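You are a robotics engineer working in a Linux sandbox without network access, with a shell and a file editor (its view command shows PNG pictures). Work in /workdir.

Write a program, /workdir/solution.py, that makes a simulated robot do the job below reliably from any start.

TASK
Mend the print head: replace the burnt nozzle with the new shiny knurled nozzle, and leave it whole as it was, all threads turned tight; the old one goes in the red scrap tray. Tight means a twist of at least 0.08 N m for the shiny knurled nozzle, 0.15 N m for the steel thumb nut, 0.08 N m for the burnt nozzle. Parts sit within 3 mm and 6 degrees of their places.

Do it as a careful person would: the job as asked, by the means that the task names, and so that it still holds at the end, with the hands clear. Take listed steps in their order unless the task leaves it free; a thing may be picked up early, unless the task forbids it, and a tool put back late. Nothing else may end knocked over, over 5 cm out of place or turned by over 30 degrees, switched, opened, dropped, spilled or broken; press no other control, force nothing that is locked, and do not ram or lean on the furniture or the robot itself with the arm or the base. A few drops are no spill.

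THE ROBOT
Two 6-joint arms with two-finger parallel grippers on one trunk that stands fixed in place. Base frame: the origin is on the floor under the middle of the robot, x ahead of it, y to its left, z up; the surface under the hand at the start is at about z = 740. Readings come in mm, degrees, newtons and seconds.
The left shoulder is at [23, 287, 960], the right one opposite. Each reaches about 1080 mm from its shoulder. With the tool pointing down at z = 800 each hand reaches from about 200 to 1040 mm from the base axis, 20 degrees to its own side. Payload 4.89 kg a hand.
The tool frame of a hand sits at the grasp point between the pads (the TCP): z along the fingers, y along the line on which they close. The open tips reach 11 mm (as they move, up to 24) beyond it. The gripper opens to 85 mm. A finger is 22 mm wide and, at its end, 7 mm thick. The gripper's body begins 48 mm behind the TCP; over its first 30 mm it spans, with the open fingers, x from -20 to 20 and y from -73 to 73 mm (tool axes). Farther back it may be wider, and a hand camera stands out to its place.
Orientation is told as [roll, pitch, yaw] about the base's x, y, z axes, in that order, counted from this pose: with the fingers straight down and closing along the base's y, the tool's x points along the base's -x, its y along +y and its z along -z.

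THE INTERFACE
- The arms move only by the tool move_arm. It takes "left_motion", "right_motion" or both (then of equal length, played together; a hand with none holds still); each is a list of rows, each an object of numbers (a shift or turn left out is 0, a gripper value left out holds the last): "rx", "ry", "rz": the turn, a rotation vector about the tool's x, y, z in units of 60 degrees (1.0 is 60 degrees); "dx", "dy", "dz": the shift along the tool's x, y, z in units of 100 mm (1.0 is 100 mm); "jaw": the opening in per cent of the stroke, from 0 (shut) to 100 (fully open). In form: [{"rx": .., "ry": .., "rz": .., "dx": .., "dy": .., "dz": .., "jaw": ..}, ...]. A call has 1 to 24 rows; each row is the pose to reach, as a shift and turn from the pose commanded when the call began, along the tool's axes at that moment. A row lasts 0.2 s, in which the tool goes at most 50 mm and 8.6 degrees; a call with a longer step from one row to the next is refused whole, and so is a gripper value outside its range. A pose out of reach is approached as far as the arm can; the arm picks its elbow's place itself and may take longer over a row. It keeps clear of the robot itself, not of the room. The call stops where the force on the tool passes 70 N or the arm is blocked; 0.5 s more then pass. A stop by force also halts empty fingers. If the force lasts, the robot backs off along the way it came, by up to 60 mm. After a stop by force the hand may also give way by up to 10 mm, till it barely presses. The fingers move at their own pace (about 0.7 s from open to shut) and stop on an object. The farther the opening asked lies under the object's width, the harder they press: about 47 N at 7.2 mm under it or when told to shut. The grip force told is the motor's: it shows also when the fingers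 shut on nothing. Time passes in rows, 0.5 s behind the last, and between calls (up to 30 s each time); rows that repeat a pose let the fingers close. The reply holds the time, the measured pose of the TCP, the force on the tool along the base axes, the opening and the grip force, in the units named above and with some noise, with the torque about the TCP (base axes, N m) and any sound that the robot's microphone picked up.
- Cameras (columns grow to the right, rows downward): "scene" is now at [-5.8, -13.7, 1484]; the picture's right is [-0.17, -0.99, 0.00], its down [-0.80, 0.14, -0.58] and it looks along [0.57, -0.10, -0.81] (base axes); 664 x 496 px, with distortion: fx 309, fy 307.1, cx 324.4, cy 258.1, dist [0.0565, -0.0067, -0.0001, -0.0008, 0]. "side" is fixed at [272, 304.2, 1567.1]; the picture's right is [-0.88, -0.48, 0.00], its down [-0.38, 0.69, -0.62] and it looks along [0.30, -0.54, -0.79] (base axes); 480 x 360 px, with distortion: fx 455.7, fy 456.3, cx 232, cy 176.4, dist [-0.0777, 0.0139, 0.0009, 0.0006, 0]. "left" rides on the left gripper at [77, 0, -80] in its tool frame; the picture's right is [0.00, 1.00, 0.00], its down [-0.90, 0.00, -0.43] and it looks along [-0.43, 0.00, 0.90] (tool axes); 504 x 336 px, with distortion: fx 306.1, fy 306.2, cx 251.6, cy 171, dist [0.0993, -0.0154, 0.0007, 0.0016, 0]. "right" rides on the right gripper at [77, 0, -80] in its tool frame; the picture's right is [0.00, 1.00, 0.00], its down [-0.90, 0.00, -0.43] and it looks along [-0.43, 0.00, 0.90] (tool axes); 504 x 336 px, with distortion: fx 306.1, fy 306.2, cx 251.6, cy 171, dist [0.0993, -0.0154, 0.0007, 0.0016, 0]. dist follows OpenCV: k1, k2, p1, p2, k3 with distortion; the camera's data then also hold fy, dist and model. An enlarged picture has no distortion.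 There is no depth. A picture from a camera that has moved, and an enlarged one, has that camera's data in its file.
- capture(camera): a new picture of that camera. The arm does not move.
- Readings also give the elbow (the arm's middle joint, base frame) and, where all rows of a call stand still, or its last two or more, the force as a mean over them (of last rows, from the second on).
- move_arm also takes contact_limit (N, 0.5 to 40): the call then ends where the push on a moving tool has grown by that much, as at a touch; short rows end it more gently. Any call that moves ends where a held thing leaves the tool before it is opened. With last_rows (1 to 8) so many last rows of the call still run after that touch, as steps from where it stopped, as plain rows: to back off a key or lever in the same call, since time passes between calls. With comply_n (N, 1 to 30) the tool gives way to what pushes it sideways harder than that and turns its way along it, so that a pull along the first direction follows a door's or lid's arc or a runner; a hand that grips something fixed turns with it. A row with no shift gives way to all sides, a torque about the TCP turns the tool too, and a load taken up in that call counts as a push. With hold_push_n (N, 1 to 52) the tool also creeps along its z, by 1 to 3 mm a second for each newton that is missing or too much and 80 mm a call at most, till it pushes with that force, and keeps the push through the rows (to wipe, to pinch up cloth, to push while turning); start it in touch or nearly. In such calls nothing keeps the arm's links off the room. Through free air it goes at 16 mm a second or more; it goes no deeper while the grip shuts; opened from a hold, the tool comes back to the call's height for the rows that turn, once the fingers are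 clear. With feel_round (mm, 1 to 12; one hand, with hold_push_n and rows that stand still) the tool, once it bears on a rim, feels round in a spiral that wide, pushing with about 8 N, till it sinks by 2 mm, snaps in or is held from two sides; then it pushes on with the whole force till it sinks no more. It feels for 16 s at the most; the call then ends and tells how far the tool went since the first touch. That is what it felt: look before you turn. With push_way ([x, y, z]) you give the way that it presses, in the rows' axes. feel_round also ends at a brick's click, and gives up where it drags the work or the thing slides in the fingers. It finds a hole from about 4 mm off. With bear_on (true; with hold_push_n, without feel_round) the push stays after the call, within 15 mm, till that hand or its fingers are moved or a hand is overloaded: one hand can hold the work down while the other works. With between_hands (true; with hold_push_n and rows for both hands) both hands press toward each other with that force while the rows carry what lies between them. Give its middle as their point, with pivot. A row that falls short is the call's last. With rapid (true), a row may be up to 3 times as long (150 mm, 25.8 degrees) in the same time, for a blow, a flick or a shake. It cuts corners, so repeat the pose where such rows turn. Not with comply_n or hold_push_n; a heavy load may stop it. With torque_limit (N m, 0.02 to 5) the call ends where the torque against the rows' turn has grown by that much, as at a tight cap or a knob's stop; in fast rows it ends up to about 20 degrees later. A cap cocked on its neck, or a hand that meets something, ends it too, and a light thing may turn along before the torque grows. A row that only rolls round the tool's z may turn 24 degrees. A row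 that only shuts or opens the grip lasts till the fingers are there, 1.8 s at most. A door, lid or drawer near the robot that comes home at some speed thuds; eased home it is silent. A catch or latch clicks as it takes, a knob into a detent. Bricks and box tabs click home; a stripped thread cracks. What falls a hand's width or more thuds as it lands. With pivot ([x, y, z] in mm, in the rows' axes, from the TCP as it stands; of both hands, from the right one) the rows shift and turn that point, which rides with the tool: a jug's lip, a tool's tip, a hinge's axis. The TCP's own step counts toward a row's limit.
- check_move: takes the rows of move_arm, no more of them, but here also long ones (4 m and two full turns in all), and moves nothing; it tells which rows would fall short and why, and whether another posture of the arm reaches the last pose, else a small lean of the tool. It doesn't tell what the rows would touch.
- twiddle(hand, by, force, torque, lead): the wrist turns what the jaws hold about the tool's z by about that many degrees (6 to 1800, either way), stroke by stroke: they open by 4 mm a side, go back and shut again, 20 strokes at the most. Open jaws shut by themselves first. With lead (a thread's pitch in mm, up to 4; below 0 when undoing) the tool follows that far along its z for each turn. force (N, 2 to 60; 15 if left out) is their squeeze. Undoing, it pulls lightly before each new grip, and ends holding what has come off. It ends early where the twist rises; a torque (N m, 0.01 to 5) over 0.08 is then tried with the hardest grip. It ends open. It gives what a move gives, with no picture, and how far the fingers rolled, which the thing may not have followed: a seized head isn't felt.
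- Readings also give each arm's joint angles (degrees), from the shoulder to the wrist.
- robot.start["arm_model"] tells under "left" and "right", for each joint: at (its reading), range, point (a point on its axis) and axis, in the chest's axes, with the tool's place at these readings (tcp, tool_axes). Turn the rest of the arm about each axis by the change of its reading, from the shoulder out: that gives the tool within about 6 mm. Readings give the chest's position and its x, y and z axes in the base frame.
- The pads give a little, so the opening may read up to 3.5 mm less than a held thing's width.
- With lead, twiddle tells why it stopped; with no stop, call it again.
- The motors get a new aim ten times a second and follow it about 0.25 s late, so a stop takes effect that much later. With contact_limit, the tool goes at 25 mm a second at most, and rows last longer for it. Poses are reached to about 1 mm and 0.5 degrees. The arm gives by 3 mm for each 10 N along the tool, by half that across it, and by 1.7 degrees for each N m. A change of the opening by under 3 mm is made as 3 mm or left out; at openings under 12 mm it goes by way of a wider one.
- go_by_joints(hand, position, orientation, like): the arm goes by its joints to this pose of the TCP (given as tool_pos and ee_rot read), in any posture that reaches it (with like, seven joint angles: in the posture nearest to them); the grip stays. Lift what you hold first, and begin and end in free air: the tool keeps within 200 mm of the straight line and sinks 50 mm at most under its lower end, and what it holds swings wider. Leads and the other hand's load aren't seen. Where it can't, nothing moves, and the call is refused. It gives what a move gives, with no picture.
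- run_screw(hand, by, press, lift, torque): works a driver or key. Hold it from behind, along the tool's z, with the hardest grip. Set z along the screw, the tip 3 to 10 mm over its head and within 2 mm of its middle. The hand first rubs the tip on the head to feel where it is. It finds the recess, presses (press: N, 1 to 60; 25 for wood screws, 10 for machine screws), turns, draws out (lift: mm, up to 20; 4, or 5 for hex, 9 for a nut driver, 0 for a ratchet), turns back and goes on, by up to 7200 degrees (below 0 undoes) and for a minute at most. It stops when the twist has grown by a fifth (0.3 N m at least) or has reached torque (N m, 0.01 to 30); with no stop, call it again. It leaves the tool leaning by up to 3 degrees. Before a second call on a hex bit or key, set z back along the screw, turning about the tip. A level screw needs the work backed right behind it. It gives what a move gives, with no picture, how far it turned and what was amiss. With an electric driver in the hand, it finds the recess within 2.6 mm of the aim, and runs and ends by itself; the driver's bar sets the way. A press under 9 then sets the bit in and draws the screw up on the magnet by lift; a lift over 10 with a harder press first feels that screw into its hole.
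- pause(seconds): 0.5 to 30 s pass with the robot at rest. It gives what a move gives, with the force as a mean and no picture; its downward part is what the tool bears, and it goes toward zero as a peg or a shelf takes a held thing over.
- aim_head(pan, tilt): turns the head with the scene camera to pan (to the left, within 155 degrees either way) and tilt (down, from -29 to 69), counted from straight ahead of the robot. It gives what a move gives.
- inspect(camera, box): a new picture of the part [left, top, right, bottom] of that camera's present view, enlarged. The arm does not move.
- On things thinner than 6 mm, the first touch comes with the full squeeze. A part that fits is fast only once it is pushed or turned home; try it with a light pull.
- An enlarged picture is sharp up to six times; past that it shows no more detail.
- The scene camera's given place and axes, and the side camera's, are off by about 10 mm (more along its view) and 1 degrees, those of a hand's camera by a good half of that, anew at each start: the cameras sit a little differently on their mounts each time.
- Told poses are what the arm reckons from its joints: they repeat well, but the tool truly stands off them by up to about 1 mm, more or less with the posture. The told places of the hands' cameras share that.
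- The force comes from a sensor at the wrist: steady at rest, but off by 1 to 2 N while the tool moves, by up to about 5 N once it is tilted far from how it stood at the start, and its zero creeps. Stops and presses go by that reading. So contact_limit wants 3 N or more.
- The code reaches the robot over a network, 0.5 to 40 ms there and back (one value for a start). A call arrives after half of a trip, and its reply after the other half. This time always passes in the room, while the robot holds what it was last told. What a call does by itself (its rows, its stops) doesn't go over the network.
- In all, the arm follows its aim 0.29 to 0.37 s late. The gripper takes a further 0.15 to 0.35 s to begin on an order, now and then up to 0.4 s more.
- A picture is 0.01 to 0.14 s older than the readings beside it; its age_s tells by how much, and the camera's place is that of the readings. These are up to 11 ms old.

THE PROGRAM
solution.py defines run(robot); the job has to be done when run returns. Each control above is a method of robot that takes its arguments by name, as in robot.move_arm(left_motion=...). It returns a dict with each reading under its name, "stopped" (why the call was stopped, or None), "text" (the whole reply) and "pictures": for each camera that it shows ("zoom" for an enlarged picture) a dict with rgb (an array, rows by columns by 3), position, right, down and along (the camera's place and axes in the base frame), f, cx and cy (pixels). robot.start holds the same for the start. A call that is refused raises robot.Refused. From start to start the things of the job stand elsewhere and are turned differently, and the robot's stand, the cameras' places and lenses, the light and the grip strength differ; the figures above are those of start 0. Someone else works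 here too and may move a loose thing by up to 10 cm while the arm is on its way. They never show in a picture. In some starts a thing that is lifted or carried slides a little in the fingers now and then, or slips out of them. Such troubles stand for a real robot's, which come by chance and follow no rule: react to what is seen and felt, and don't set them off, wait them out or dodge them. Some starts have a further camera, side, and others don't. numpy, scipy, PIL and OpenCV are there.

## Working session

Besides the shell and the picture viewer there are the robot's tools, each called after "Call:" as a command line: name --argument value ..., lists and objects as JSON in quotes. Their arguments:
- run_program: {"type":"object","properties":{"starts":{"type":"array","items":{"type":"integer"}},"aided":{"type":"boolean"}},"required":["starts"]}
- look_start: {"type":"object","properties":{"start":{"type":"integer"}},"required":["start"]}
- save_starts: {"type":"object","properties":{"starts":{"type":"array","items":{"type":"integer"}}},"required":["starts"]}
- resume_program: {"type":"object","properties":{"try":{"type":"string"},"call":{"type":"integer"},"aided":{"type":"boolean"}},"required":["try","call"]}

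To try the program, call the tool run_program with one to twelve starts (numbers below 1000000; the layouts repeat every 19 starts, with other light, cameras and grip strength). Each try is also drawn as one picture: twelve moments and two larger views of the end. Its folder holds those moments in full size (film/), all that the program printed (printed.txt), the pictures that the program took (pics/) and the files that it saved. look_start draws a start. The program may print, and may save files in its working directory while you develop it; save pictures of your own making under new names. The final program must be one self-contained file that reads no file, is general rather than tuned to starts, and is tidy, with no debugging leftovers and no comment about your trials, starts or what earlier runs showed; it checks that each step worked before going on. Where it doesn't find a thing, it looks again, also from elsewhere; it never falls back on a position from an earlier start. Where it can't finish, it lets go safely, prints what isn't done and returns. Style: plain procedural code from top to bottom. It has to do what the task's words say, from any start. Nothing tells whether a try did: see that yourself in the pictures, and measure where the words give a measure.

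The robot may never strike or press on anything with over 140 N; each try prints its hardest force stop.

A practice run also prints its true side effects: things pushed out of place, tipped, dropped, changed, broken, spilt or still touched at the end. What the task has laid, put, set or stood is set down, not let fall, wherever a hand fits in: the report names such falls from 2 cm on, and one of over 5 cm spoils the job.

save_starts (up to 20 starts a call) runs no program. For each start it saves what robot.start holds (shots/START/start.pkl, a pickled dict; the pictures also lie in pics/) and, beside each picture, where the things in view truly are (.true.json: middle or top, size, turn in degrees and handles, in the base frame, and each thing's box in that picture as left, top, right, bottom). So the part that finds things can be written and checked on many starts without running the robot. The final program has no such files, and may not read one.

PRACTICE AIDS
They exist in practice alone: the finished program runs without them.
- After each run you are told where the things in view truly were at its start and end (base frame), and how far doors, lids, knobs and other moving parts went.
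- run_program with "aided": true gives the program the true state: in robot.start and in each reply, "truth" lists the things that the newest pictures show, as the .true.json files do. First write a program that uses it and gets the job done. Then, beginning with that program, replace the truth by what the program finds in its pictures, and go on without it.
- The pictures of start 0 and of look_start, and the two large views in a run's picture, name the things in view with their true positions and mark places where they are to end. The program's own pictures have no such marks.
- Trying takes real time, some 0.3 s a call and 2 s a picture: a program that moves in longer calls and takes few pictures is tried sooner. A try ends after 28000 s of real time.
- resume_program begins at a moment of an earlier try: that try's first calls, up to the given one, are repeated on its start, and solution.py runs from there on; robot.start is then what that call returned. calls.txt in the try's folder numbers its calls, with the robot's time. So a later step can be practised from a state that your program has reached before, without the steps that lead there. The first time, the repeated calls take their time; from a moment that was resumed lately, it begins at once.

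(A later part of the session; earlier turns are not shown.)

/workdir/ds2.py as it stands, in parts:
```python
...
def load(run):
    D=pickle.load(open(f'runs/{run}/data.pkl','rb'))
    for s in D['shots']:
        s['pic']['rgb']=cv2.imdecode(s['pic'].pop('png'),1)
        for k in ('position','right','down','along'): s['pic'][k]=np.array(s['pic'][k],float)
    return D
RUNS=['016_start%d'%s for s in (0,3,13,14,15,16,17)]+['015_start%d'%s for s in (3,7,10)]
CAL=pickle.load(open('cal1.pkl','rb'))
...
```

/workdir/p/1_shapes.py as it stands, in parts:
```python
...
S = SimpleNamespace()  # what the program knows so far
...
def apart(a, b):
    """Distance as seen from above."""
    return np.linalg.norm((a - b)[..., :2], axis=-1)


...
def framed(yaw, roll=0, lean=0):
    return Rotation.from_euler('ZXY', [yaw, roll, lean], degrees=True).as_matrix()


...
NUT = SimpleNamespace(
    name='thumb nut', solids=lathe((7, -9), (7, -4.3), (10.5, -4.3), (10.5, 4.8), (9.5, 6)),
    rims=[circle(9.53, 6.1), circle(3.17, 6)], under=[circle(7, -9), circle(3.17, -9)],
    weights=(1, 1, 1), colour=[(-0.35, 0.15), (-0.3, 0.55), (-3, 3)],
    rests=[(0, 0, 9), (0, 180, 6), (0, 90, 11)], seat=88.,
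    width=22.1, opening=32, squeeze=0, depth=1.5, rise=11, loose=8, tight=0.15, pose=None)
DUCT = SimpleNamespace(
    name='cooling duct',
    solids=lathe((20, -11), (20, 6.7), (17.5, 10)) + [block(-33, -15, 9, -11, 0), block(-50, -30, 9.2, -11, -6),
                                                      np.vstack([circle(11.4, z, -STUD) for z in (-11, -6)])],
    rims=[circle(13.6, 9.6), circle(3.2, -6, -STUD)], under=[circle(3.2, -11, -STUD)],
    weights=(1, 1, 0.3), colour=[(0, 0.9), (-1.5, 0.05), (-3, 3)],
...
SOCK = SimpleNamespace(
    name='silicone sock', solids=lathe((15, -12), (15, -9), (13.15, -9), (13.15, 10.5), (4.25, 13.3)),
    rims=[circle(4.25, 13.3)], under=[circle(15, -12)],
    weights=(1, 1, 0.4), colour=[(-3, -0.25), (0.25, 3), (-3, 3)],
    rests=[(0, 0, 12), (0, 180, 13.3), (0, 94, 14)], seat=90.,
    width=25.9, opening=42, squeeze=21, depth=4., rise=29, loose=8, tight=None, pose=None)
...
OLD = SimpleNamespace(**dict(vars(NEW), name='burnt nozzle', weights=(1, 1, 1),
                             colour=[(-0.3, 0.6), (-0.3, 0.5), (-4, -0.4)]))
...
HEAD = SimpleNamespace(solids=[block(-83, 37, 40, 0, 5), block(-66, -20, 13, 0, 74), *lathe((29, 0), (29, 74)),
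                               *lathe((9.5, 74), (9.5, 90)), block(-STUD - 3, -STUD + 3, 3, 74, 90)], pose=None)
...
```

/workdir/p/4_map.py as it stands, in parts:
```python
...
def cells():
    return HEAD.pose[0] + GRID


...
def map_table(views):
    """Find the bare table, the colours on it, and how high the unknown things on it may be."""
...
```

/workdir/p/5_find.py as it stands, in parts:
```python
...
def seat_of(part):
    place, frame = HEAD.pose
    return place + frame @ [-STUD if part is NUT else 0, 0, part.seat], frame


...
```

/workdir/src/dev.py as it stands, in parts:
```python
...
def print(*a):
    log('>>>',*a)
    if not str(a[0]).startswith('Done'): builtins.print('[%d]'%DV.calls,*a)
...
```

```bash
cd /workdir; cat p/6_hands.py p/7_job.py
```

```text
# ---------------------------------------------------------------- taking and setting down
# S.part is the part in the hand and S.held its pose in the hand frame; both are None while the hand is empty.

def lowest_point(part, pose):
    return (pose[0] + np.vstack(part.solids) @ pose[1].T)[:, 2].min()


def hold_from_above(part):
    return (part.depth - tip_reach(part.width)) * UP


def hold_between(part, lean, level, after, level_after):
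    """Where in the hand a part's origin can lie deepest between the pads, with the tips off the table at two leans."""
    x, depth = np.meshgrid(np.arange(-8, 8.1, 0.5), np.arange(-2, 8.1, 0.25))
    free = np.ones(x.shape, bool)
    for angle, room in ((np.radians(lean), level - 1), (np.radians(after), level_after + 1)):
        free &= depth * np.cos(angle) + (11 - x * np.sign(angle)) * abs(np.sin(angle)) <= room
    best = np.where(free, np.minimum(depth, 11 - abs(x)) - 0.01 * abs(x), -99).argmax()
    return np.array([x.flat[best], 0, depth.flat[best] - tip_reach(part.width)])


def plan_grip(part):
    """The hand's angles and the part's place in it. Also the lean at which to set the part down for a better grip,
    which is None if this grip will do to put it on the head."""
    place, frame = part.pose
    lying = 45 < tilt_of(frame) < 135
    nozzle = part in (NEW, OLD)
    level = place[2] - lowest_point(part, part.pose)
    if lying:
        skews = (0, -15, 15, -30, 30) if nozzle else (0,)
        yaws = [(heading(frame[:, 2]) + flip + skew, skew) for flip in (0, 180) for skew in skews]
    elif part is DUCT:
        yaws = [(heading(frame[:, 0]) + flip, 0) for flip in (0, 180)]
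    else:
        yaws = [(yaw, 0) for yaw in range(0, 360, 20)]
    points = obstacles(heights(part), place)
    points = points[points[:, 2] > place[2] - level + 3]
    options = []
    for yaw, skew in yaws:
        local = framed(yaw).T @ frame
        pitch = 90 * round(pitch_of(local) / 90)
        if nozzle or pitch == 0:
            leans = [(lean, lean) for lean in (0, -20, 20, -35, 35, 50, 60)]
        else:
            leans = [(60, -30)] * (pitch != -90) + [(-30, 60)] * (pitch != 90)
        for lean, after in leans:
            if part is DUCT and (framed(0, 0, after - lean) @ local)[2, 0] > 0.5:
                continue
            ready = lean == skew == 0 and (pitch == 0 or pitch == -90 and nozzle) and (part is not DUCT or local[0, 0] > 0)
            if ready:
                hold = np.array([4.7, 0, -17.6]) if lying else hold_from_above(part)
            else:
                level_after = place[2] - lowest_point(part, (place, framed(yaw, 0, after - lean) @ local))
                hold = hold_between(part, lean, level, after, level_after)
            angles = (wrist_yaw(yaw, place), 0, lean)
            gap = clearance(points, place - framed(*angles) @ hold, angles, part.opening)
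            score = (min(gap, 10) + 5 * ready - 0.06 * abs(lean) - 0.12 * abs(skew)
                     - 0.01 * abs(angles[0] - middle_yaw(place)))
            options.append((score, angles, hold, skew, None if ready else after))
    return max(options, key=lambda option: option[0])[1:]


def close_on(part, squeeze):
    """Shut the jaws and check that it is the part that lies between them."""
    jaws(squeeze)
    if abs(jaw_width() - part.width) > 3 and not (part is SOCK and jaw_width() > 8):
        raise Trouble(f'the jaws shut to {jaw_width():.0f} mm, not on the {part.name}')


def now_holding(part, held):
    S.part, S.held = part, held


def check_hold():
    """See how the part lies in the hand. Tells whether that is still about as it was."""
    part, (place, frame) = S.part, S.held
    if jaw_width() < 6:
        raise Trouble(f'the {part.name} has slipped out')
    middle, radius = bounds(part, S.held)
    picture = {**close_up(tcp() + hand_frame() @ middle, radius + 4), **S.mount}
    squash = np.diag([1, min(1, jaw_width() / part.width), 1])
    quality, pose = refine([picture], part, (place, squash @ frame), [1.5, 0.5, 1, 1, 3, 3 if part is DUCT else 1])
    turns = [turned([0, 0, yaw]) @ turned([0, pitch, 0]) for pitch in range(-30, 31, 6)
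             for yaw in (range(-9, 10, 3) if part is DUCT else [0])]
    start = search(picture, part, [(place, squash @ turn @ frame) for turn in turns], 7)[1]
    other_quality, other = refine([picture], part, start, [2, 0.5, 2, 2, 4, 3])
    if other_quality > quality + 0.06:
        quality, pose = other_quality, other
    if quality > 0.25:
        S.held = pose[0], Rotation.from_matrix(pose[1]).as_matrix()
    return quality > 0.25 and np.linalg.norm(pose[0] - place) < 3 and tilt_of(frame.T @ S.held[1]) < 7


def reach_for_seated(part, z):
    """Bring the open jaws around a part that stands on its seat with its origin at height z."""
    place = np.r_[seat_of(part)[0][:2], z] - hold_from_above(part)
    yaw = heading(part.pose[1][:, 0]) if part is DUCT else middle_yaw(place)
    travel(place, yaw, jaw=part.opening)
    move(place + 20 * UP)
    if move(place, step=4, contact_limit=8):
        raise Trouble(f'the fingers did not pass around the {part.name}')


def pull_off(part):
    """Unscrew or pull a part from its seat and lift it clear."""
    reach_for_seated(part, part.pose[0][2])
    if part.tight and not any('come off' in twist(by=-1800, force=20, lead=-1) for _ in range(6)):
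        raise Trouble(f'the {part.name} has not come off its thread')
    close_on(part, 0)
    now_holding(part, (hold_from_above(part), np.eye(3)))
    move(np.r_[S.aim[:2], seat_of(part)[0][2] + part.rise + 5 - S.held[0][2]], step=4)


def pick_up(part):
    """Take a loose part. Gives the lean at which to set it down for a better grip, or None if there is no need."""
    angles, hold, skew, after = plan_grip(part)
    frame = framed(*angles)
    back = (bounds(part, part.pose)[1] if part is not DUCT else 20) + 16
    above = part.pose[0] - frame @ hold + back * frame[:, 2]
    travel(above, angles[0], lean=angles[2], jaw=part.opening)
    move(above)
    middle, radius = bounds(part, part.pose)
    picture = close_up(middle, radius + 6)
    quality, pose = refine([picture], part, part.pose, [1, 1, 0, 0, 0, 2])
    if quality < 0.2:
        raise Trouble(f'the {part.name} is no longer where it was')
    part.pose = pose
    move(pose[0] - frame @ hold + back * frame[:, 2])
    if move(pose[0] - frame @ hold, step=4, contact_limit=6) and np.linalg.norm(tcp() + frame @ hold - pose[0]) > 2:
        raise Trouble(f'the fingers did not pass around the {part.name}')
    hold = (pose[0] - tcp()) @ frame * [1, 0, 1]
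    close_on(part, part.squeeze)
    now_holding(part, (hold, frame.T @ framed(skew) @ pose[1]))
    move(S.aim + 10 * UP, step=5)
    move(S.aim + 25 * frame[:, 2])
    return after


def release():
    """Open the jaws from the part and draw them back along the fingers."""
    part, frame = S.part, hand_frame()
    part.pose = tcp() + frame @ S.held[0], frame @ S.held[1]
    jaws(part.opening + 3)
    now_holding(None, None)
    move(S.aim + 30 * frame[:, 2])


def set_down(place, yaw, lean):
    """Lower the held part till it touches the surface at this place, and let go of it."""
    part, frame = S.part, framed(yaw, 0, lean)
    travel(place - frame @ S.held[0], yaw, lean=lean)
    landing = place[2] - lowest_point(part, (frame @ S.held[0], frame @ S.held[1]))
    move(np.r_[S.aim[:2], landing + 14])
    if not move(np.r_[S.aim[:2], landing - 14], step=1.5, contact_limit=4):
        raise Trouble(f'the {part.name} was not felt to land')
    release()


def set_aside(lean=0):
    set_down(*free_spot(S.part, lean), lean)


def topple_duct():
    """Push a duct that lies on its side over onto its foot."""
    place, frame = DUCT.pose
    push = way(heading(-frame[:, 2]))
    start = place - 24 * push + (10 + tip_reach(0)) * UP
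    travel(start, heading(push) + 90, jaw=0)
    move(start + 20 * UP)
    if not move(start, step=3, contact_limit=6):
        move(start + 30 * push, step=3, contact_limit=6)


def take(part):
    """Get hold of a part where it was last seen. Gives the lean for setting it down for a better grip, or None."""
    while part is DUCT and abs(part.pose[1][2, 1]) > 0.7:
        topple_duct()
        locate(part)
        break
    if on_seat(part, part.pose):
        return pull_off(part)
    return pick_up(part)


# ---------------------------------------------------------------- the steps of the job

def on_head(pose):
    return pose[0][2] > S.table + 50


def take_off(part, again):
    """Take a part off the head and set it on the table."""
    if not again or on_head(locate(part)):
        set_aside(take(part) or 0)
        if on_head(locate(part)):
            raise Trouble(f'the {part.name} is still on the head')


def in_tray(pose):
    place, frame = TRAY.pose
    return (np.abs((pose[0] - place) @ frame) < [38, 33, 20]).all()


def scrap(part, again):
    """Put a part in the scrap tray."""
    if again:
        locate(part)
    locate(TRAY)
    if in_tray(part.pose):
        return
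    lean = take(part) or 0
    floor = locate(TRAY)[0] - 8 * UP
    points = obstacles(heights(part), floor)
    yaw = max(range(0, 360, 15), key=lambda yaw: min(15, clearance(
        points, floor + 15 * UP - framed(yaw, 0, lean) @ S.held[0], (yaw, 0, lean), part.opening))
        - 0.02 * abs(wrist_yaw(yaw, floor) - S.angles[0]))
    set_down(floor, yaw, lean)
    if not in_tray(locate(part)):
        raise Trouble(f'the {part.name} is not in the tray')


def fetch(part):
    """Take a part in a grip that will do to put it on the head, turning or moving it on the table as needed."""
    for _ in range(4):
        lean = take(part)
        if lean is None:
            return
        set_aside(lean)
        locate(part)
    raise Trouble(f'no good grip on the {part.name} was found')


def lower_onto_seat(part):
    """Line the held part up over its seat and lower it till it rests there."""
    seat, seat_frame = seat_of(part)
    lean = 90 * round(-pitch_of(S.held[1]) / 90)
    yaw = 60 if lean else heading(seat_frame[:, 0]) if part is DUCT else middle_yaw(seat)
    hover = seat + (part.rise + 8) * UP
    travel(hover - framed(yaw, 0, lean) @ S.held[0], yaw, lean=lean)
    move(hover - hand_frame() @ S.held[0])
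    if not check_hold():
        raise Trouble(f'the {part.name} has slid in the fingers')
    angles = S.angles * [1, 0, 0] + [0, 0, -pitch_of(S.held[1]) if part in (NEW, DUCT) else 0]
    if part is DUCT:
        angles[0] = near(yaw - heading(S.held[1][:, 0]), angles[0])
    home = seat - framed(*angles) @ S.held[0]
    move(home + (part.rise + 4) * UP, angles)
    move(home - 3 * UP, step=2, contact_limit=15 if part is SOCK else 5)
    if tcp()[2] - home[2] > part.loose and part.tight:
        act('move_arm', left_motion=[{}] * 3, hold_push_n=8, feel_round=4, push_way=(-UP @ hand_frame() @ TOOL).tolist())
        take_bearings()
    if tcp()[2] - home[2] > part.loose:
        raise Trouble(f'the {part.name} does not go onto its seat')
    release()


def tighten(part):
    """Screw a part down, then prove its twist with the wrist's sensor."""
    reach_for_seated(part, part.pose[0][2])
    if not any(twist(by=1800, force=15, lead=1, torque=1.5 * part.tight) for _ in range(5)):
        raise Trouble(f'the {part.name} does not draw tight')
    move(seat_of(part)[0] - hold_from_above(part), (S.angles[0], 0, 0), step=2)
    close_on(part, 0)
    slack, twists = S.now['left_moment'][2], [0]
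    while max(twists) < 1.5 * part.tight and len(twists) < 9:
        move(S.aim, S.angles - [3, 0, 0])
        twists.append(S.now['left_moment'][2] - slack)
    jaws(part.opening)
    if max(twists) < 1.2 * part.tight:
        raise Trouble(f'the {part.name} bore only {max(twists):.2f} N m')


def press_sock():
    """Press the sock home with the finger tips on either side of the nozzle's tip."""
    home = seat_of(SOCK)[0] + (13.3 + tip_reach(10)) * UP
    travel(home, S.angles[0], jaw=10)
    move(np.r_[home[:2], SOCK.pose[0][2] + 13.3 + tip_reach(10) + 6])
    move(home - 15 * UP, step=1, contact_limit=38)
    if 'snap' not in S.now['text']:
        act('move_arm', left_motion=[{}] * 8, hold_push_n=50)
        take_bearings()


def at_home(part, pose):
    seat, frame = seat_of(part)
    askew = abs(near(heading(pose[1][:, 0]) - heading(frame[:, 0]), 0)) if part is DUCT else 0
    return apart(pose[0], seat) < 2 and abs(pose[0][2] - seat[2]) < 1.6 and tilt_of(pose[1]) < 5 and askew < 3


def put_on(part, again):
    """Put a part on the head and make it fast."""
    if not at_home(part, locate(part)):
        fetch(part)
        lower_onto_seat(part)
    if part.tight:
        tighten(part)
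    if part is SOCK:
        press_sock()
    if not at_home(part, locate(part)):
        raise Trouble(f'the {part.name} does not sit home')


def let_go():
    """Set down whatever is in the hand, and rise clear with open jaws."""
    for _ in range(3):
        try:
            if S.part and jaw_width() > 6:
                travel(S.aim, S.angles[0], lean=S.angles[2])
                check_hold()
                upright = -pitch_of(S.held[1])
                set_aside(np.clip(near(4 * upright, 0) / 4, -30, 45) if S.part in (NEW, OLD) else np.clip(upright, -30, 60))
            now_holding(None, None)
            jaws(min(jaw_width() + 10, 85))
            return travel(S.aim, S.angles[0])
        except (Trouble, S.robot.Refused) as trouble:
            print(f'While letting go: {trouble}.')


def park_right_arm():
    frame = Rotation.from_euler('xyz', S.now['right_ee_rot'], degrees=True).as_matrix() @ TOOL
    shift = (np.array([400., -560., 1100.]) - S.now['right_tool_pos']) @ frame / 100
    act('move_arm', right_motion=[dict(zip(('dx', 'dy', 'dz'), (shift * i / 20).tolist())) for i in range(1, 21)])


def run(robot):
    vars(S).update(robot=robot, now=robot.start, table=740., mount_error=np.zeros(6), first_bare=None,
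                   part=None, held=None, aim=np.zeros(3), angles=np.zeros(3))
    for thing in PARTS + [TRAY, HEAD]:
        thing.pose = None
    take_bearings()
    S.camera = act('capture', camera='left')['pictures']['left']
    S.mount = {key: np.array(S.camera[key]) @ hand_frame() for key in ('right', 'down', 'along')}
    S.mount['position'] = (S.camera['position'] - tcp()) @ hand_frame()
    park_right_arm()
    steps = [('find and measure the head', lambda part, again: measure_head(), None),
             ('take off the thumb nut', take_off, NUT),
             ('take off the cooling duct', take_off, DUCT),
             ('take off the silicone sock', take_off, SOCK),
             ('put the burnt nozzle in the scrap tray', scrap, OLD),
             ('screw in the new nozzle', put_on, NEW),
             ('press on the silicone sock', put_on, SOCK),
             ('put on the cooling duct', put_on, DUCT),
             ('screw on the thumb nut', put_on, NUT),
             ('see that the burnt nozzle lies in the scrap tray', lambda part, again: scrap(part, True), OLD)]
    failures = 0
    while steps and failures < 6:
        words, step, part = steps[0]
        try:
            step(part, failures > 0)
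        except (Trouble, robot.Refused) as trouble:
            print(f'Could not {words}: {trouble}.')
            failures += 1
            let_go()
        else:
            print(f'Done: {words}.')
            steps, failures = steps[1:], 0
    let_go()
    move(np.r_[S.aim[:2], S.table + 300])
    if steps:
        print('Not done: ' + '; '.join(words for words, _, _ in steps) + '.')
```

```bash
cd /workdir; cat src/dev.py ds2.py t17.py vm.py
```

```text
# ================================================================= dev harness
import pickle, traceback, time as _time, builtins
np.set_printoptions(precision=2,suppress=True,linewidth=170)
DV=SimpleNamespace(calls=0,truth={},shots=[],log=open('log.txt','w'),maps=[],notes=[],ctx=[],inject={})
def log(*a): builtins.print('[%d %.0f]'%(DV.calls,S.now['time_s']),*a,file=DV.log,flush=True)
def print(*a):
    log('>>>',*a)
    if not str(a[0]).startswith('Done'): builtins.print('[%d]'%DV.calls,*a)
TNAME={'thumb nut':'steel thumb nut','cooling duct':'cooling duct','silicone sock':'silicone sock','burnt nozzle':'burnt nozzle','new nozzle':'shiny knurled nozzle','scrap tray':'scrap tray'}
def truth_err(thing,pose):
    t=DV.truth.get(TNAME.get(getattr(thing,'name',''),''))
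    if not t or pose is None: return ''
    return 'err %s truetilt %s'%(bounds(thing,pose)[0]-t['centre'],t['tilt'])
_act=act
def act(control,**a):
    DV.calls+=1
    if DV.calls>2500: raise RuntimeError('too many calls')
    r=_act(control,**a)
    for t in r.get('truth') or []: DV.truth[t['name']]=t
    if control in('capture','inspect'):
        pic=r['pictures']['zoom' if control=='inspect' else a['camera']]
        p={k:v for k,v in pic.items() if k!='rgb'}; p['png']=cv2.imencode('.png',pic['rgb'])[1]
        DV.shots.append(dict(tag=' '.join(DV.ctx[-2:]),pic=p,tcp=tcp(),R=hand_frame(),w=jaw_width(),truth=dict(DV.truth),call=DV.calls,err=S.mount_error.copy(),held=S.held,head=HEAD.pose,fits=[]))
    else:
        ex=[l for l in r['text'].split('\n') if not l.startswith(('left_','right_','chest','head pan','time_s','left joints','right joints'))]
        if ex: log('   ',control,' | '.join(ex).replace('the force on the tool changed by as much as was asked; the commanded pose now lies on the row\'s line, as far along as the tool got','touch')[:300],'F',S.now['left_contact_force'],'M',S.now['left_moment'][2],'w',jaw_width(),'z',tcp()[2])
    return r
def wrap(name,show=None,before=None):
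    f=globals()[name]
    def g(*a,**k):
        DV.ctx.append(name+(':'+a[0].name if a and hasattr(a[0],'name') else ''))
        if before: before(*a,**k)
        try: r=f(*a,**k)
        finally: tag=DV.ctx.pop()
        if show: log(tag,show(r,*a,**k))
        return r
    globals()[name]=g
def P(pose): return None if pose is None else '%s tilt %.1f az %.0f yaw %.1f'%(pose[0]-(HEAD.pose[0] if HEAD.pose else 0),tilt_of(pose[1]),heading(pose[1][:,2]),heading(pose[1][:,0]))
def H(pose): return '%s pitch %.1f roll %.1f yaw %.1f'%(pose[0],pitch_of(pose[1]),np.degrees(np.arcsin(pose[1][1,2])),heading(pose[1][:,0]))
_refine=refine
def refine(pictures,shape,pose,freedom):
    q,r=_refine(pictures,shape,pose,freedom)
    DV.notes.append('%.2f'%q); DV.shots[-1]['fits'].append((getattr(shape,'name','whole'),q,r))
    return q,r
def notes():
    n=' '.join(DV.notes); DV.notes.clear(); return 'q['+n+']'
def held_truth():
    t=DV.truth.get(TNAME[S.part.name])
    return '' if not t else 'err %s truetilt %s'%(bounds(S.part,S.held)[0]-(t['centre']-tcp())@hand_frame(),t['tilt'])
wrap('find_head',lambda r:(P(HEAD.pose),HEAD.pose[0],notes()))
wrap('calibrate',lambda r,p:(S.mount_error,HEAD.pose[0],round(heading(HEAD.pose[1][:,0]),2)))
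wrap('examine',lambda r,t,p:'%s -> %s %s %s'%((p-HEAD.pose[0]).round(),P(r),notes(),truth_err(t,r)))
def keep_map(r,c):
    DV.maps.append(dict(call=DV.calls,bare=np.packbits(S.bare),colours=S.colours.astype(np.float16),clutter=S.clutter.astype(np.uint16),head=HEAD.pose,tone=S.table_tone,truth=dict(DV.truth))); return S.table_tone
wrap('survey',keep_map)
wrap('likely_places',lambda r,t:((r[:5,:2]-HEAD.pose[0][:2]).round().tolist(),'true',(np.array(DV.truth[TNAME[t.name]]['centre'])-HEAD.pose[0]).round() if TNAME[t.name] in DV.truth else ''))
wrap('free_spot',lambda r,*a:(r[0]-HEAD.pose[0],r[1]))
wrap('plan_grip',lambda r,*a:(np.array(r[0]),)+r[1:])
wrap('pick_up',lambda r,p:'%s w %.1f %s %s'%(H(S.held),jaw_width(),notes(),held_truth()))
wrap('check_hold',lambda r:'%s %s w %.1f %s %s'%(r,H(S.held),jaw_width(),notes(),held_truth()))
wrap('release',None,lambda:log('release',S.part.name,'low %.1f'%(lowest_point(S.part,(tcp()+hand_frame()@S.held[0],hand_frame()@S.held[1]))-S.table),'at',tcp()+hand_frame()@S.held[0]-seat_of(S.part)[0]))
for n in('pull_off','lower_onto_seat','press_sock','measure_head','set_down'): wrap(n)
wrap('tighten',lambda r,p:'')
_move=move
def move(place,angles=None,*a,**k):
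    r=_move(place,angles,*a,**k)
    if DV.ctx and DV.ctx[-1].startswith('tighten') and jaw_width()<24 and angles is not None: log('   proof',S.now['left_moment'][2],jaw_width())
    return r
_run=run
def run(robot):
    DV.truth={t['name']:t for t in robot.start.get('truth') or []}; DV.truth0=dict(DV.truth)
    try: _run(robot)
    except Exception: traceback.print_exc(); traceback.print_exc(file=DV.log)
    pickle.dump(dict(shots=DV.shots,maps=DV.maps,truth0=DV.truth0),open('data.pkl','wb'))
import sys,time,glob,pickle,warnings
exec(''.join(open(f).read() for f in sorted(glob.glob('/workdir/p/[1-9]*.py'))))
np.set_printoptions(precision=2,suppress=True,linewidth=170)
S.mount_error=np.zeros(6); S.table=740.
def load(run):
    D=pickle.load(open(f'runs/{run}/data.pkl','rb'))
    for s in D['shots']:
        s['pic']['rgb']=cv2.imdecode(s['pic'].pop('png'),1)
        for k in ('position','right','down','along'): s['pic'][k]=np.array(s['pic'][k],float)
    return D
RUNS=['016_start%d'%s for s in (0,3,13,14,15,16,17)]+['015_start%d'%s for s in (3,7,10)]
CAL=pickle.load(open('cal1.pkl','rb'))
TN={'steel thumb nut':NUT,'cooling duct':DUCT,'silicone sock':SOCK,'burnt nozzle':OLD,'shiny knurled nozzle':NEW}
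def draw(picture,shape,pose,im=None,col=(0,255,0)):
    im=picture['rgb'].copy() if im is None else im
    p,n=outline(picture,shape,pose)
    for u in project(picture,pose[0]+p@pose[1].T): cv2.circle(im,tuple(int(x) for x in np.rint(u*16)),14,col,-1,cv2.LINE_AA,4)
    return im
def sheet(ims,cols,out='m.png',size=(504,336),labels=None):
    W,H=size; rows=(len(ims)+cols-1)//cols; M=np.zeros((rows*H,cols*W,3),np.uint8)
    for k,i in enumerate(ims):
        f=min(W/i.shape[1],H/i.shape[0]); i=cv2.resize(i,None,fx=f,fy=f,interpolation=cv2.INTER_AREA if f<1 else cv2.INTER_CUBIC)[:H,:W]
        M[k//cols*H:k//cols*H+i.shape[0],k%cols*W:k%cols*W+i.shape[1]]=i
        if labels: cv2.putText(M,labels[k],(k%cols*W+3,k//cols*H+13),0,0.45,(255,0,255),1)
    cv2.imwrite(out,M[:,:,::-1])
from vm import *
ims=[];L=[]
for run in RUNS+['019_start14','016_start18']:
    D=load(run); T=D['truth0'] if isinstance(D['truth0'],dict) else {t['name']:t for t in D['truth0']}
    for s in D['shots']: T={**s['truth'],**T}
    h=np.array(T['silicone sock']['centre']); h[2]=740
    S.mount_error=CAL[run][:6] if run in CAL and run!='016_start18' else np.zeros(6); HEAD.pose=(h,framed(90)); S.first_bare=None; S.wrong_places=[]
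    for p in (NUT,DUCT,SOCK,OLD): p.pose=seat_of(p)
    views=[(s['pic'],222) for s in D['shots'] if s['tag'] in('high','measure_head survey')][:4]
    map_table(views); out=[]
    for th,n in ((NEW,'shiny knurled nozzle'),(TRAY,'scrap tray')):
        pl=np.array(likely_places(th)).reshape(-1,3); d=apart(pl,np.array(T[n]['centre'])); out.append(d[:5].round())
    print(run,out,S.table_tone); ims.append(pic()[1]); L.append(run)
sheet(ims,4,size=(400,400),labels=L)
from ds2 import *
warnings.simplefilter('ignore')
def getmap(m):
    S.bare=np.unpackbits(m['bare'])[:GRID.shape[0]**2].reshape(GRID.shape[:2])>0; S.colours=m['colours'].astype(np.float32); S.clutter=m['clutter'].astype(float); HEAD.pose=m['head']; S.table_tone=m['tone']
def pic():
    c=np.nanmedian(S.colours,0); g=np.exp(c[...,2]); rgb=(np.dstack([g*np.exp(c[...,0]),g,g*np.exp(c[...,1])])-12); rgb=np.nan_to_num(rgb).clip(0,255).astype(np.uint8)
    b=np.dstack([S.clutter.clip(0,120)*2,S.bare*150,coloured_like(NEW,S.colours).mean(0)*255]).astype(np.uint8)
    return [np.ascontiguousarray(i.transpose(1,0,2)[::-1,::-1]) for i in (rgb,b)]
if __name__=='__main__':
    ims=[]
    for run in sys.argv[1:]:
        D=load(run)
        for m in D['maps'][:1]: getmap(m); ims+=pic()
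    n=len(ims); sheet(ims,min(n,4),size=(682,682) if n<=2 else (450,450))
```

View /workdir/start0/pics/000_scene.png

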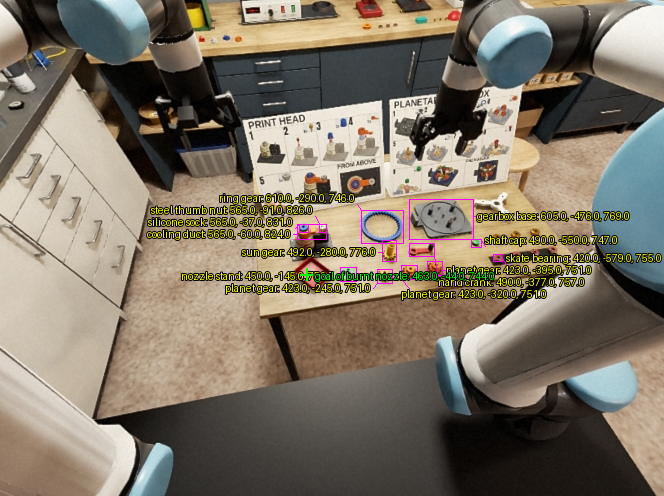

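```bash
cd /workdir; python3 t17.py 2>&1 | tail -15; nproc; free -g | head -2
```

```text
016_start0 [array([230., 213.,   1., 226.]), array([  1., 150., 204., 209., 301.])] [ 0.13 -0.28  5.22]
016_start3 [array([  2., 129., 120.]), array([  5., 276., 209.])] [ 0.07 -0.23  5.51]
016_start13 [array([  3., 207., 155.]), array([  3., 158., 202., 304., 361.])] [ 0.11 -0.28  5.34]
016_start14 [array([  8., 209., 163.]), array([  7., 303.])] [ 0.12 -0.28  5.23]
016_start15 [array([  1., 305., 285.]), array([  3., 138., 161.])] [ 0.11 -0.29  5.36]
016_start16 [array([  4., 129., 118.]), array([  5., 185., 112., 207.])] [ 0.09 -0.18  5.33]
016_start17 [array([  2., 179., 220.]), array([15.])] [ 0.02 -0.08  5.36]
015_start3 [array([  4., 129., 120.]), array([  5., 276., 207.])] [ 0.07 -0.23  5.51]
015_start7 [array([  4., 210., 175.]), array([  4., 359.])] [ 0.11 -0.23  5.43]
015_start10 [array([  3., 316., 318.]), array([  7., 161., 148., 357.])] [ 0.12 -0.3   5.43]
019_start14 [array([208., 174.,   7., 238.]), array([  6., 409., 300., 464.])] [ 0.12 -0.28  5.24]
016_start18 [array([315.,   4., 367.,  63.]), array([  7., 259., 410., 334.])] [ 0.11 -0.19  5.34]
2
               total        used        free      shared  buff/cache   available
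Mem:               3           0           3           0           0           3
```

```bash
cd /workdir; python3 vm.py 019_start14; ls runs/019_start14 | head; grep -n "examine:new" runs/019_start14/log.txt | head
```

```text
calls.txt
data.pkl
film
film.png
log.txt
pics
printed.txt
solution.py
37:[138 552] examine:new nozzle [-138. -196.    0.] -> [-139.09 -204.25   27.95] tilt 1.6 az 102 yaw 8.6 q[0.19 0.40] err [-193.89  -70.53   16.71] truetilt 90
40:[151 571] examine:new nozzle [-138. -206.    7.] -> [-139.   -204.67   26.59] tilt 5.2 az 109 yaw -1.5 q[0.33 0.17 0.40] err [-193.69  -71.19   15.36] truetilt 90
43:[164 591] examine:new nozzle [-138. -207.    6.] -> [-142.14 -202.95   27.78] tilt 3.1 az 127 yaw 13.2 q[0.32 0.17 0.38] err [-196.82  -69.29   16.53] truetilt 90
46:[177 610] examine:new nozzle [-141. -204.    7.] -> [-142.31 -202.32   29.38] tilt 2.3 az 131 yaw 12.5 q[0.32 0.19 0.41] err [-197.02  -68.6    18.13] truetilt 90
49:[190 630] examine:new nozzle [-141. -203.    9.] -> [-142.33 -202.08   28.8 ] tilt 0.9 az -100 yaw 12.5 q[0.32 0.20 0.42] err [-197.15  -68.17   17.55] truetilt 90
52:[203 649] examine:new nozzle [-141. -203.    8.] -> [-142.2  -202.85   27.24] tilt 3.2 az 118 yaw 13.5 q[0.33 0.17 0.37] err [-196.91  -69.22   16.  ] truetilt 90Traceback (most recent call last):
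  File "/workdir/vm.py", line 13, in <module>
    for m in D['maps'][:1]: getmap(m); ims+=pic()
                                            ~~~^^
  File "/workdir/vm.py", line 7, in pic
    b=np.dstack([S.clutter.clip(0,120)*2,S.bare*150,coloured_like(NEW,S.colours).mean(0)*255]).astype(np.uint8)
      ~~~~~~~~~^^^^^^^^^^^^^^^^^^^^^^^^^^^^^^^^^^^^^^^^^^^^^^^^^^^^^^^^^^^^^^^^^^^^^^^^^^^^^^^
    return _nx.concatenate(arrs, 2)
           ~~~~~~~~~~~~~~~^^^^^^^^^
ValueError: all the input array dimensions except for the concatenation axis must match exactly, but along dimension 0, the array at index 0 has size 341 and the array at index 2 has size 1
```

View /workdir/m.png

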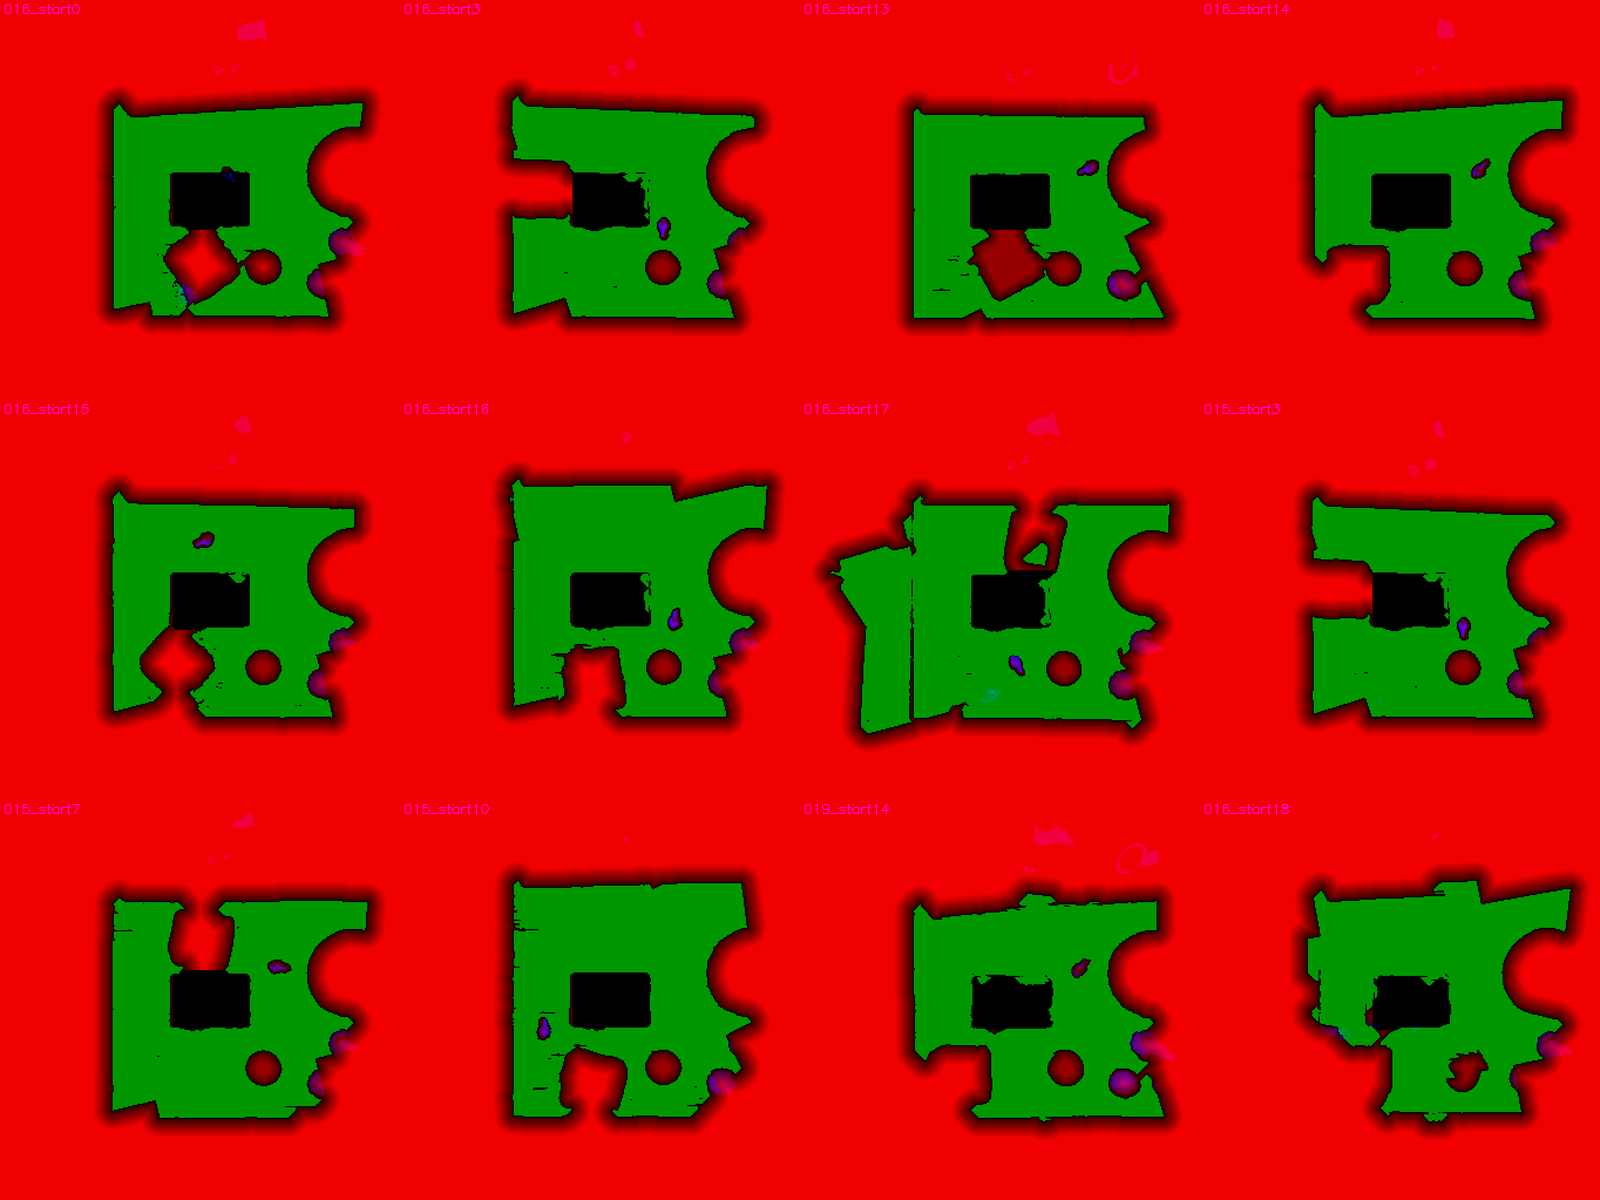

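```bash
cd /workdir; cat > t18.py <<'E'
from vm import *
for run in RUNS+['019_start14','016_start18']:
    D=load(run); T=D['truth0'] if isinstance(D['truth0'],dict) else {t['name']:t for t in D['truth0']}
    for s in D['shots']: T={**s['truth'],**T}
    h=np.array(T['silicone sock']['centre']); h[2]=740
    S.mount_error=CAL[run][:6] if run in CAL and run!='016_start18' else np.zeros(6); HEAD.pose=(h,framed(90)); S.first_bare=None; S.wrong_places=[]
    for p in (NUT,DUCT,SOCK,OLD): p.pose=seat_of(p)
    views=[(s['pic'],222) for s in D['shots'] if s['tag'] in('high','measure_head survey')][:4]
    map_table(views)
    out=[]
    for n,c,r in (('noz',T['shiny knurled nozzle']['centre'],7),('gear',h+[-142,-208,0],14),('sun',h+[-73,-243,0],10)):
        m=apart(cells(),np.array(c))<r
        v=S.colours[:,m].reshape(-1,3)-S.table_tone; v=v[np.isfinite(v[:,0])]
        out.append('%s %s'%(n,np.percentile(v[:,:2],[20,50,80],axis=0).T.round(2).tolist() if len(v) else None))
    print(run,*out,sep='\n   ')
E
python3 t18.py
```

```text
016_start0
   noz [[0.01, 0.09, 0.22], [-0.36, -0.15, 0.1]]
   gear [[0.49, 0.57, 0.74], [-1.18, -1.06, -0.97]]
   sun [[0.06, 0.12, 0.22], [-1.71, -1.6, -1.37]]
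016_start3
   noz [[0.08, 0.17, 0.27], [-0.7, -0.44, -0.22]]
   gear [[0.23, 0.39, 0.61], [-1.01, -0.74, -0.38]]
   sun [[-0.06, -0.05, -0.02], [-0.98, -0.77, -0.58]]
016_start13
   noz [[0.1, 0.24, 0.4], [-0.85, -0.43, -0.18]]
   gear [[0.23, 0.44, 0.67], [-1.09, -0.81, -0.6]]
   sun None
016_start14
   noz [[0.02, 0.05, 0.12], [-0.35, -0.21, -0.13]]
   gear [[0.41, 0.52, 0.7], [-1.07, -0.87, -0.74]]
   sun [[0.01, 0.08, 0.16], [-1.7, -1.49, -1.06]]
016_start15
   noz [[0.07, 0.21, 0.31], [-0.67, -0.44, -0.17]]
   gear [[0.34, 0.47, 0.71], [-1.16, -0.91, -0.66]]
   sun [[0.04, 0.08, 0.18], [-1.74, -1.57, -1.29]]
016_start16
   noz [[0.06, 0.15, 0.28], [-0.61, -0.36, -0.2]]
   gear [[0.44, 0.52, 0.68], [-1.06, -0.9, -0.81]]
   sun [[0.04, 0.09, 0.18], [-1.72, -1.56, -1.09]]
016_start17
   noz [[0.09, 0.13, 0.22], [-0.7, -0.54, -0.45]]
   gear [[0.2, 0.34, 0.54], [-1.0, -0.73, -0.44]]
   sun [[0.01, 0.05, 0.11], [-1.55, -1.32, -0.83]]
015_start3
   noz [[0.08, 0.16, 0.28], [-0.71, -0.43, -0.22]]
   gear [[0.27, 0.4, 0.6], [-1.03, -0.79, -0.45]]
   sun [[-0.07, -0.05, -0.01], [-0.93, -0.71, -0.53]]
015_start7
   noz [[0.06, 0.11, 0.19], [-0.53, -0.32, -0.17]]
   gear [[0.37, 0.49, 0.68], [-1.19, -0.94, -0.85]]
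   sun [[-0.01, 0.07, 0.16], [-1.66, -1.49, -1.12]]
015_start10
   noz [[0.06, 0.16, 0.28], [-0.62, -0.42, -0.27]]
   gear [[0.22, 0.45, 0.68], [-1.08, -0.88, -0.66]]
   sun None
019_start14
   noz [[0.0, 0.05, 0.1], [-0.28, -0.18, -0.08]]
   gear [[0.36, 0.48, 0.62], [-1.06, -0.88, -0.73]]
   sun [[0.02, 0.06, 0.17], [-1.6, -1.18, -0.98]]
016_start18
   noz [[0.1, 0.14, 0.33], [-0.55, -0.27, -0.15]]
   gear [[0.41, 0.56, 0.69], [-0.98, -0.67, -0.33]]
   sun [[0.02, 0.09, 0.16], [-1.34, -1.09, -1.0]]
```

```bash
cd /workdir; cat t10.py; python3 - <<'E'
from ds2 import *
import collections
for run in ['016_start14','019_start14','017_start15']:
    D=load(run); print(run,collections.Counter(s['tag'] for s in D['shots']))
E
```

```text
from ds2 import *
def rests(part,xy,z=740):
    return [(np.r_[xy[:2],z+h],framed(y,r,l)) for r,l,h in part.rests for y in (range(0,360,10) if part is DUCT or l%180 else [0])]
out={}
for run in RUNS:
    D=load(run); S.mount_error=CAL[run][:6]; seen=set()
    for s in D['shots']:
        if s['tag'].startswith('table') and s['tag'] not in seen:
            n=s['tag'][6:]; part=TN[n]; seen.add(s['tag']); c=np.array(s['truth'][n]['centre']); p=s['pic']
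            t=time.time(); sc,pose=search(p,part,rests(part,c,744 if part is OLD else 740),28 if part is DUCT else 15); q,pose=refine([p],part,pose,[3,3,0,2,2,10]); t=time.time()-t
            wrong=[]
            for o in (NUT,SOCK,NEW):
                if o.solids is not part.solids:
                    _,ps=search(p,o,rests(o,c),20); wrong.append(refine([p],o,ps,[3,3,0,2,2,10])[0])
            out.setdefault(n,[]).append('%s %.2f %.2f tilt %3.0f col %s tab %s wrong %s %.1fs'%(run[4:],sc,q,tilt_of(pose[1]),colour_of(p,part,pose),np.median(tones(p),(0,1)),np.round(wrong,2),t))
for n in out: print(n); print('\n'.join(out[n]))
016_start14 Counter({'carried': 7, 'gripped': 5, 'screwed': 5, 'high': 4, 'high zoom': 4, 'low zoom': 4, 'landed': 4, 'table shiny knurled nozzle': 4, 'off': 3, 'seated': 3, 'above': 3, 'off hard': 2, 'table steel thumb nut': 2, 'table cooling duct': 2, 'table silicone sock': 2, 'tray': 2, 'before shiny knurled nozzle': 2, 'near shiny knurled nozzle': 2, 'lifted': 2, 'level': 2, 'scene': 1, 'head nonut': 1, 'head noduct': 1, 'head nosock': 1, 'table burnt nozzle': 1, 'replaced': 1, 'inserted': 1, 'head new': 1, 'head newtight': 1, 'before silicone sock': 1, 'pushed': 1, 'head sock': 1, 'before cooling duct': 1, 'head duct': 1, 'before steel thumb nut': 1, 'head done': 1})
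019_start14 Counter({'examine:new nozzle': 12, 'measure_head': 8, 'pick_up:new nozzle': 6, 'measure_head survey': 4, 'examine:scrap tray': 4, 'measure_head find_head': 3, 'examine:thumb nut': 2, 'examine:cooling duct': 2, 'examine:silicone sock': 2, 'examine:burnt nozzle': 2, '': 1})
017_start15 Counter({'dropped silicone sock': 2, 'dropped cooling duct': 2, 'all': 1, 'dropped steel thumb nut': 1, 'dropped shiny knurled nozzle': 1})
```

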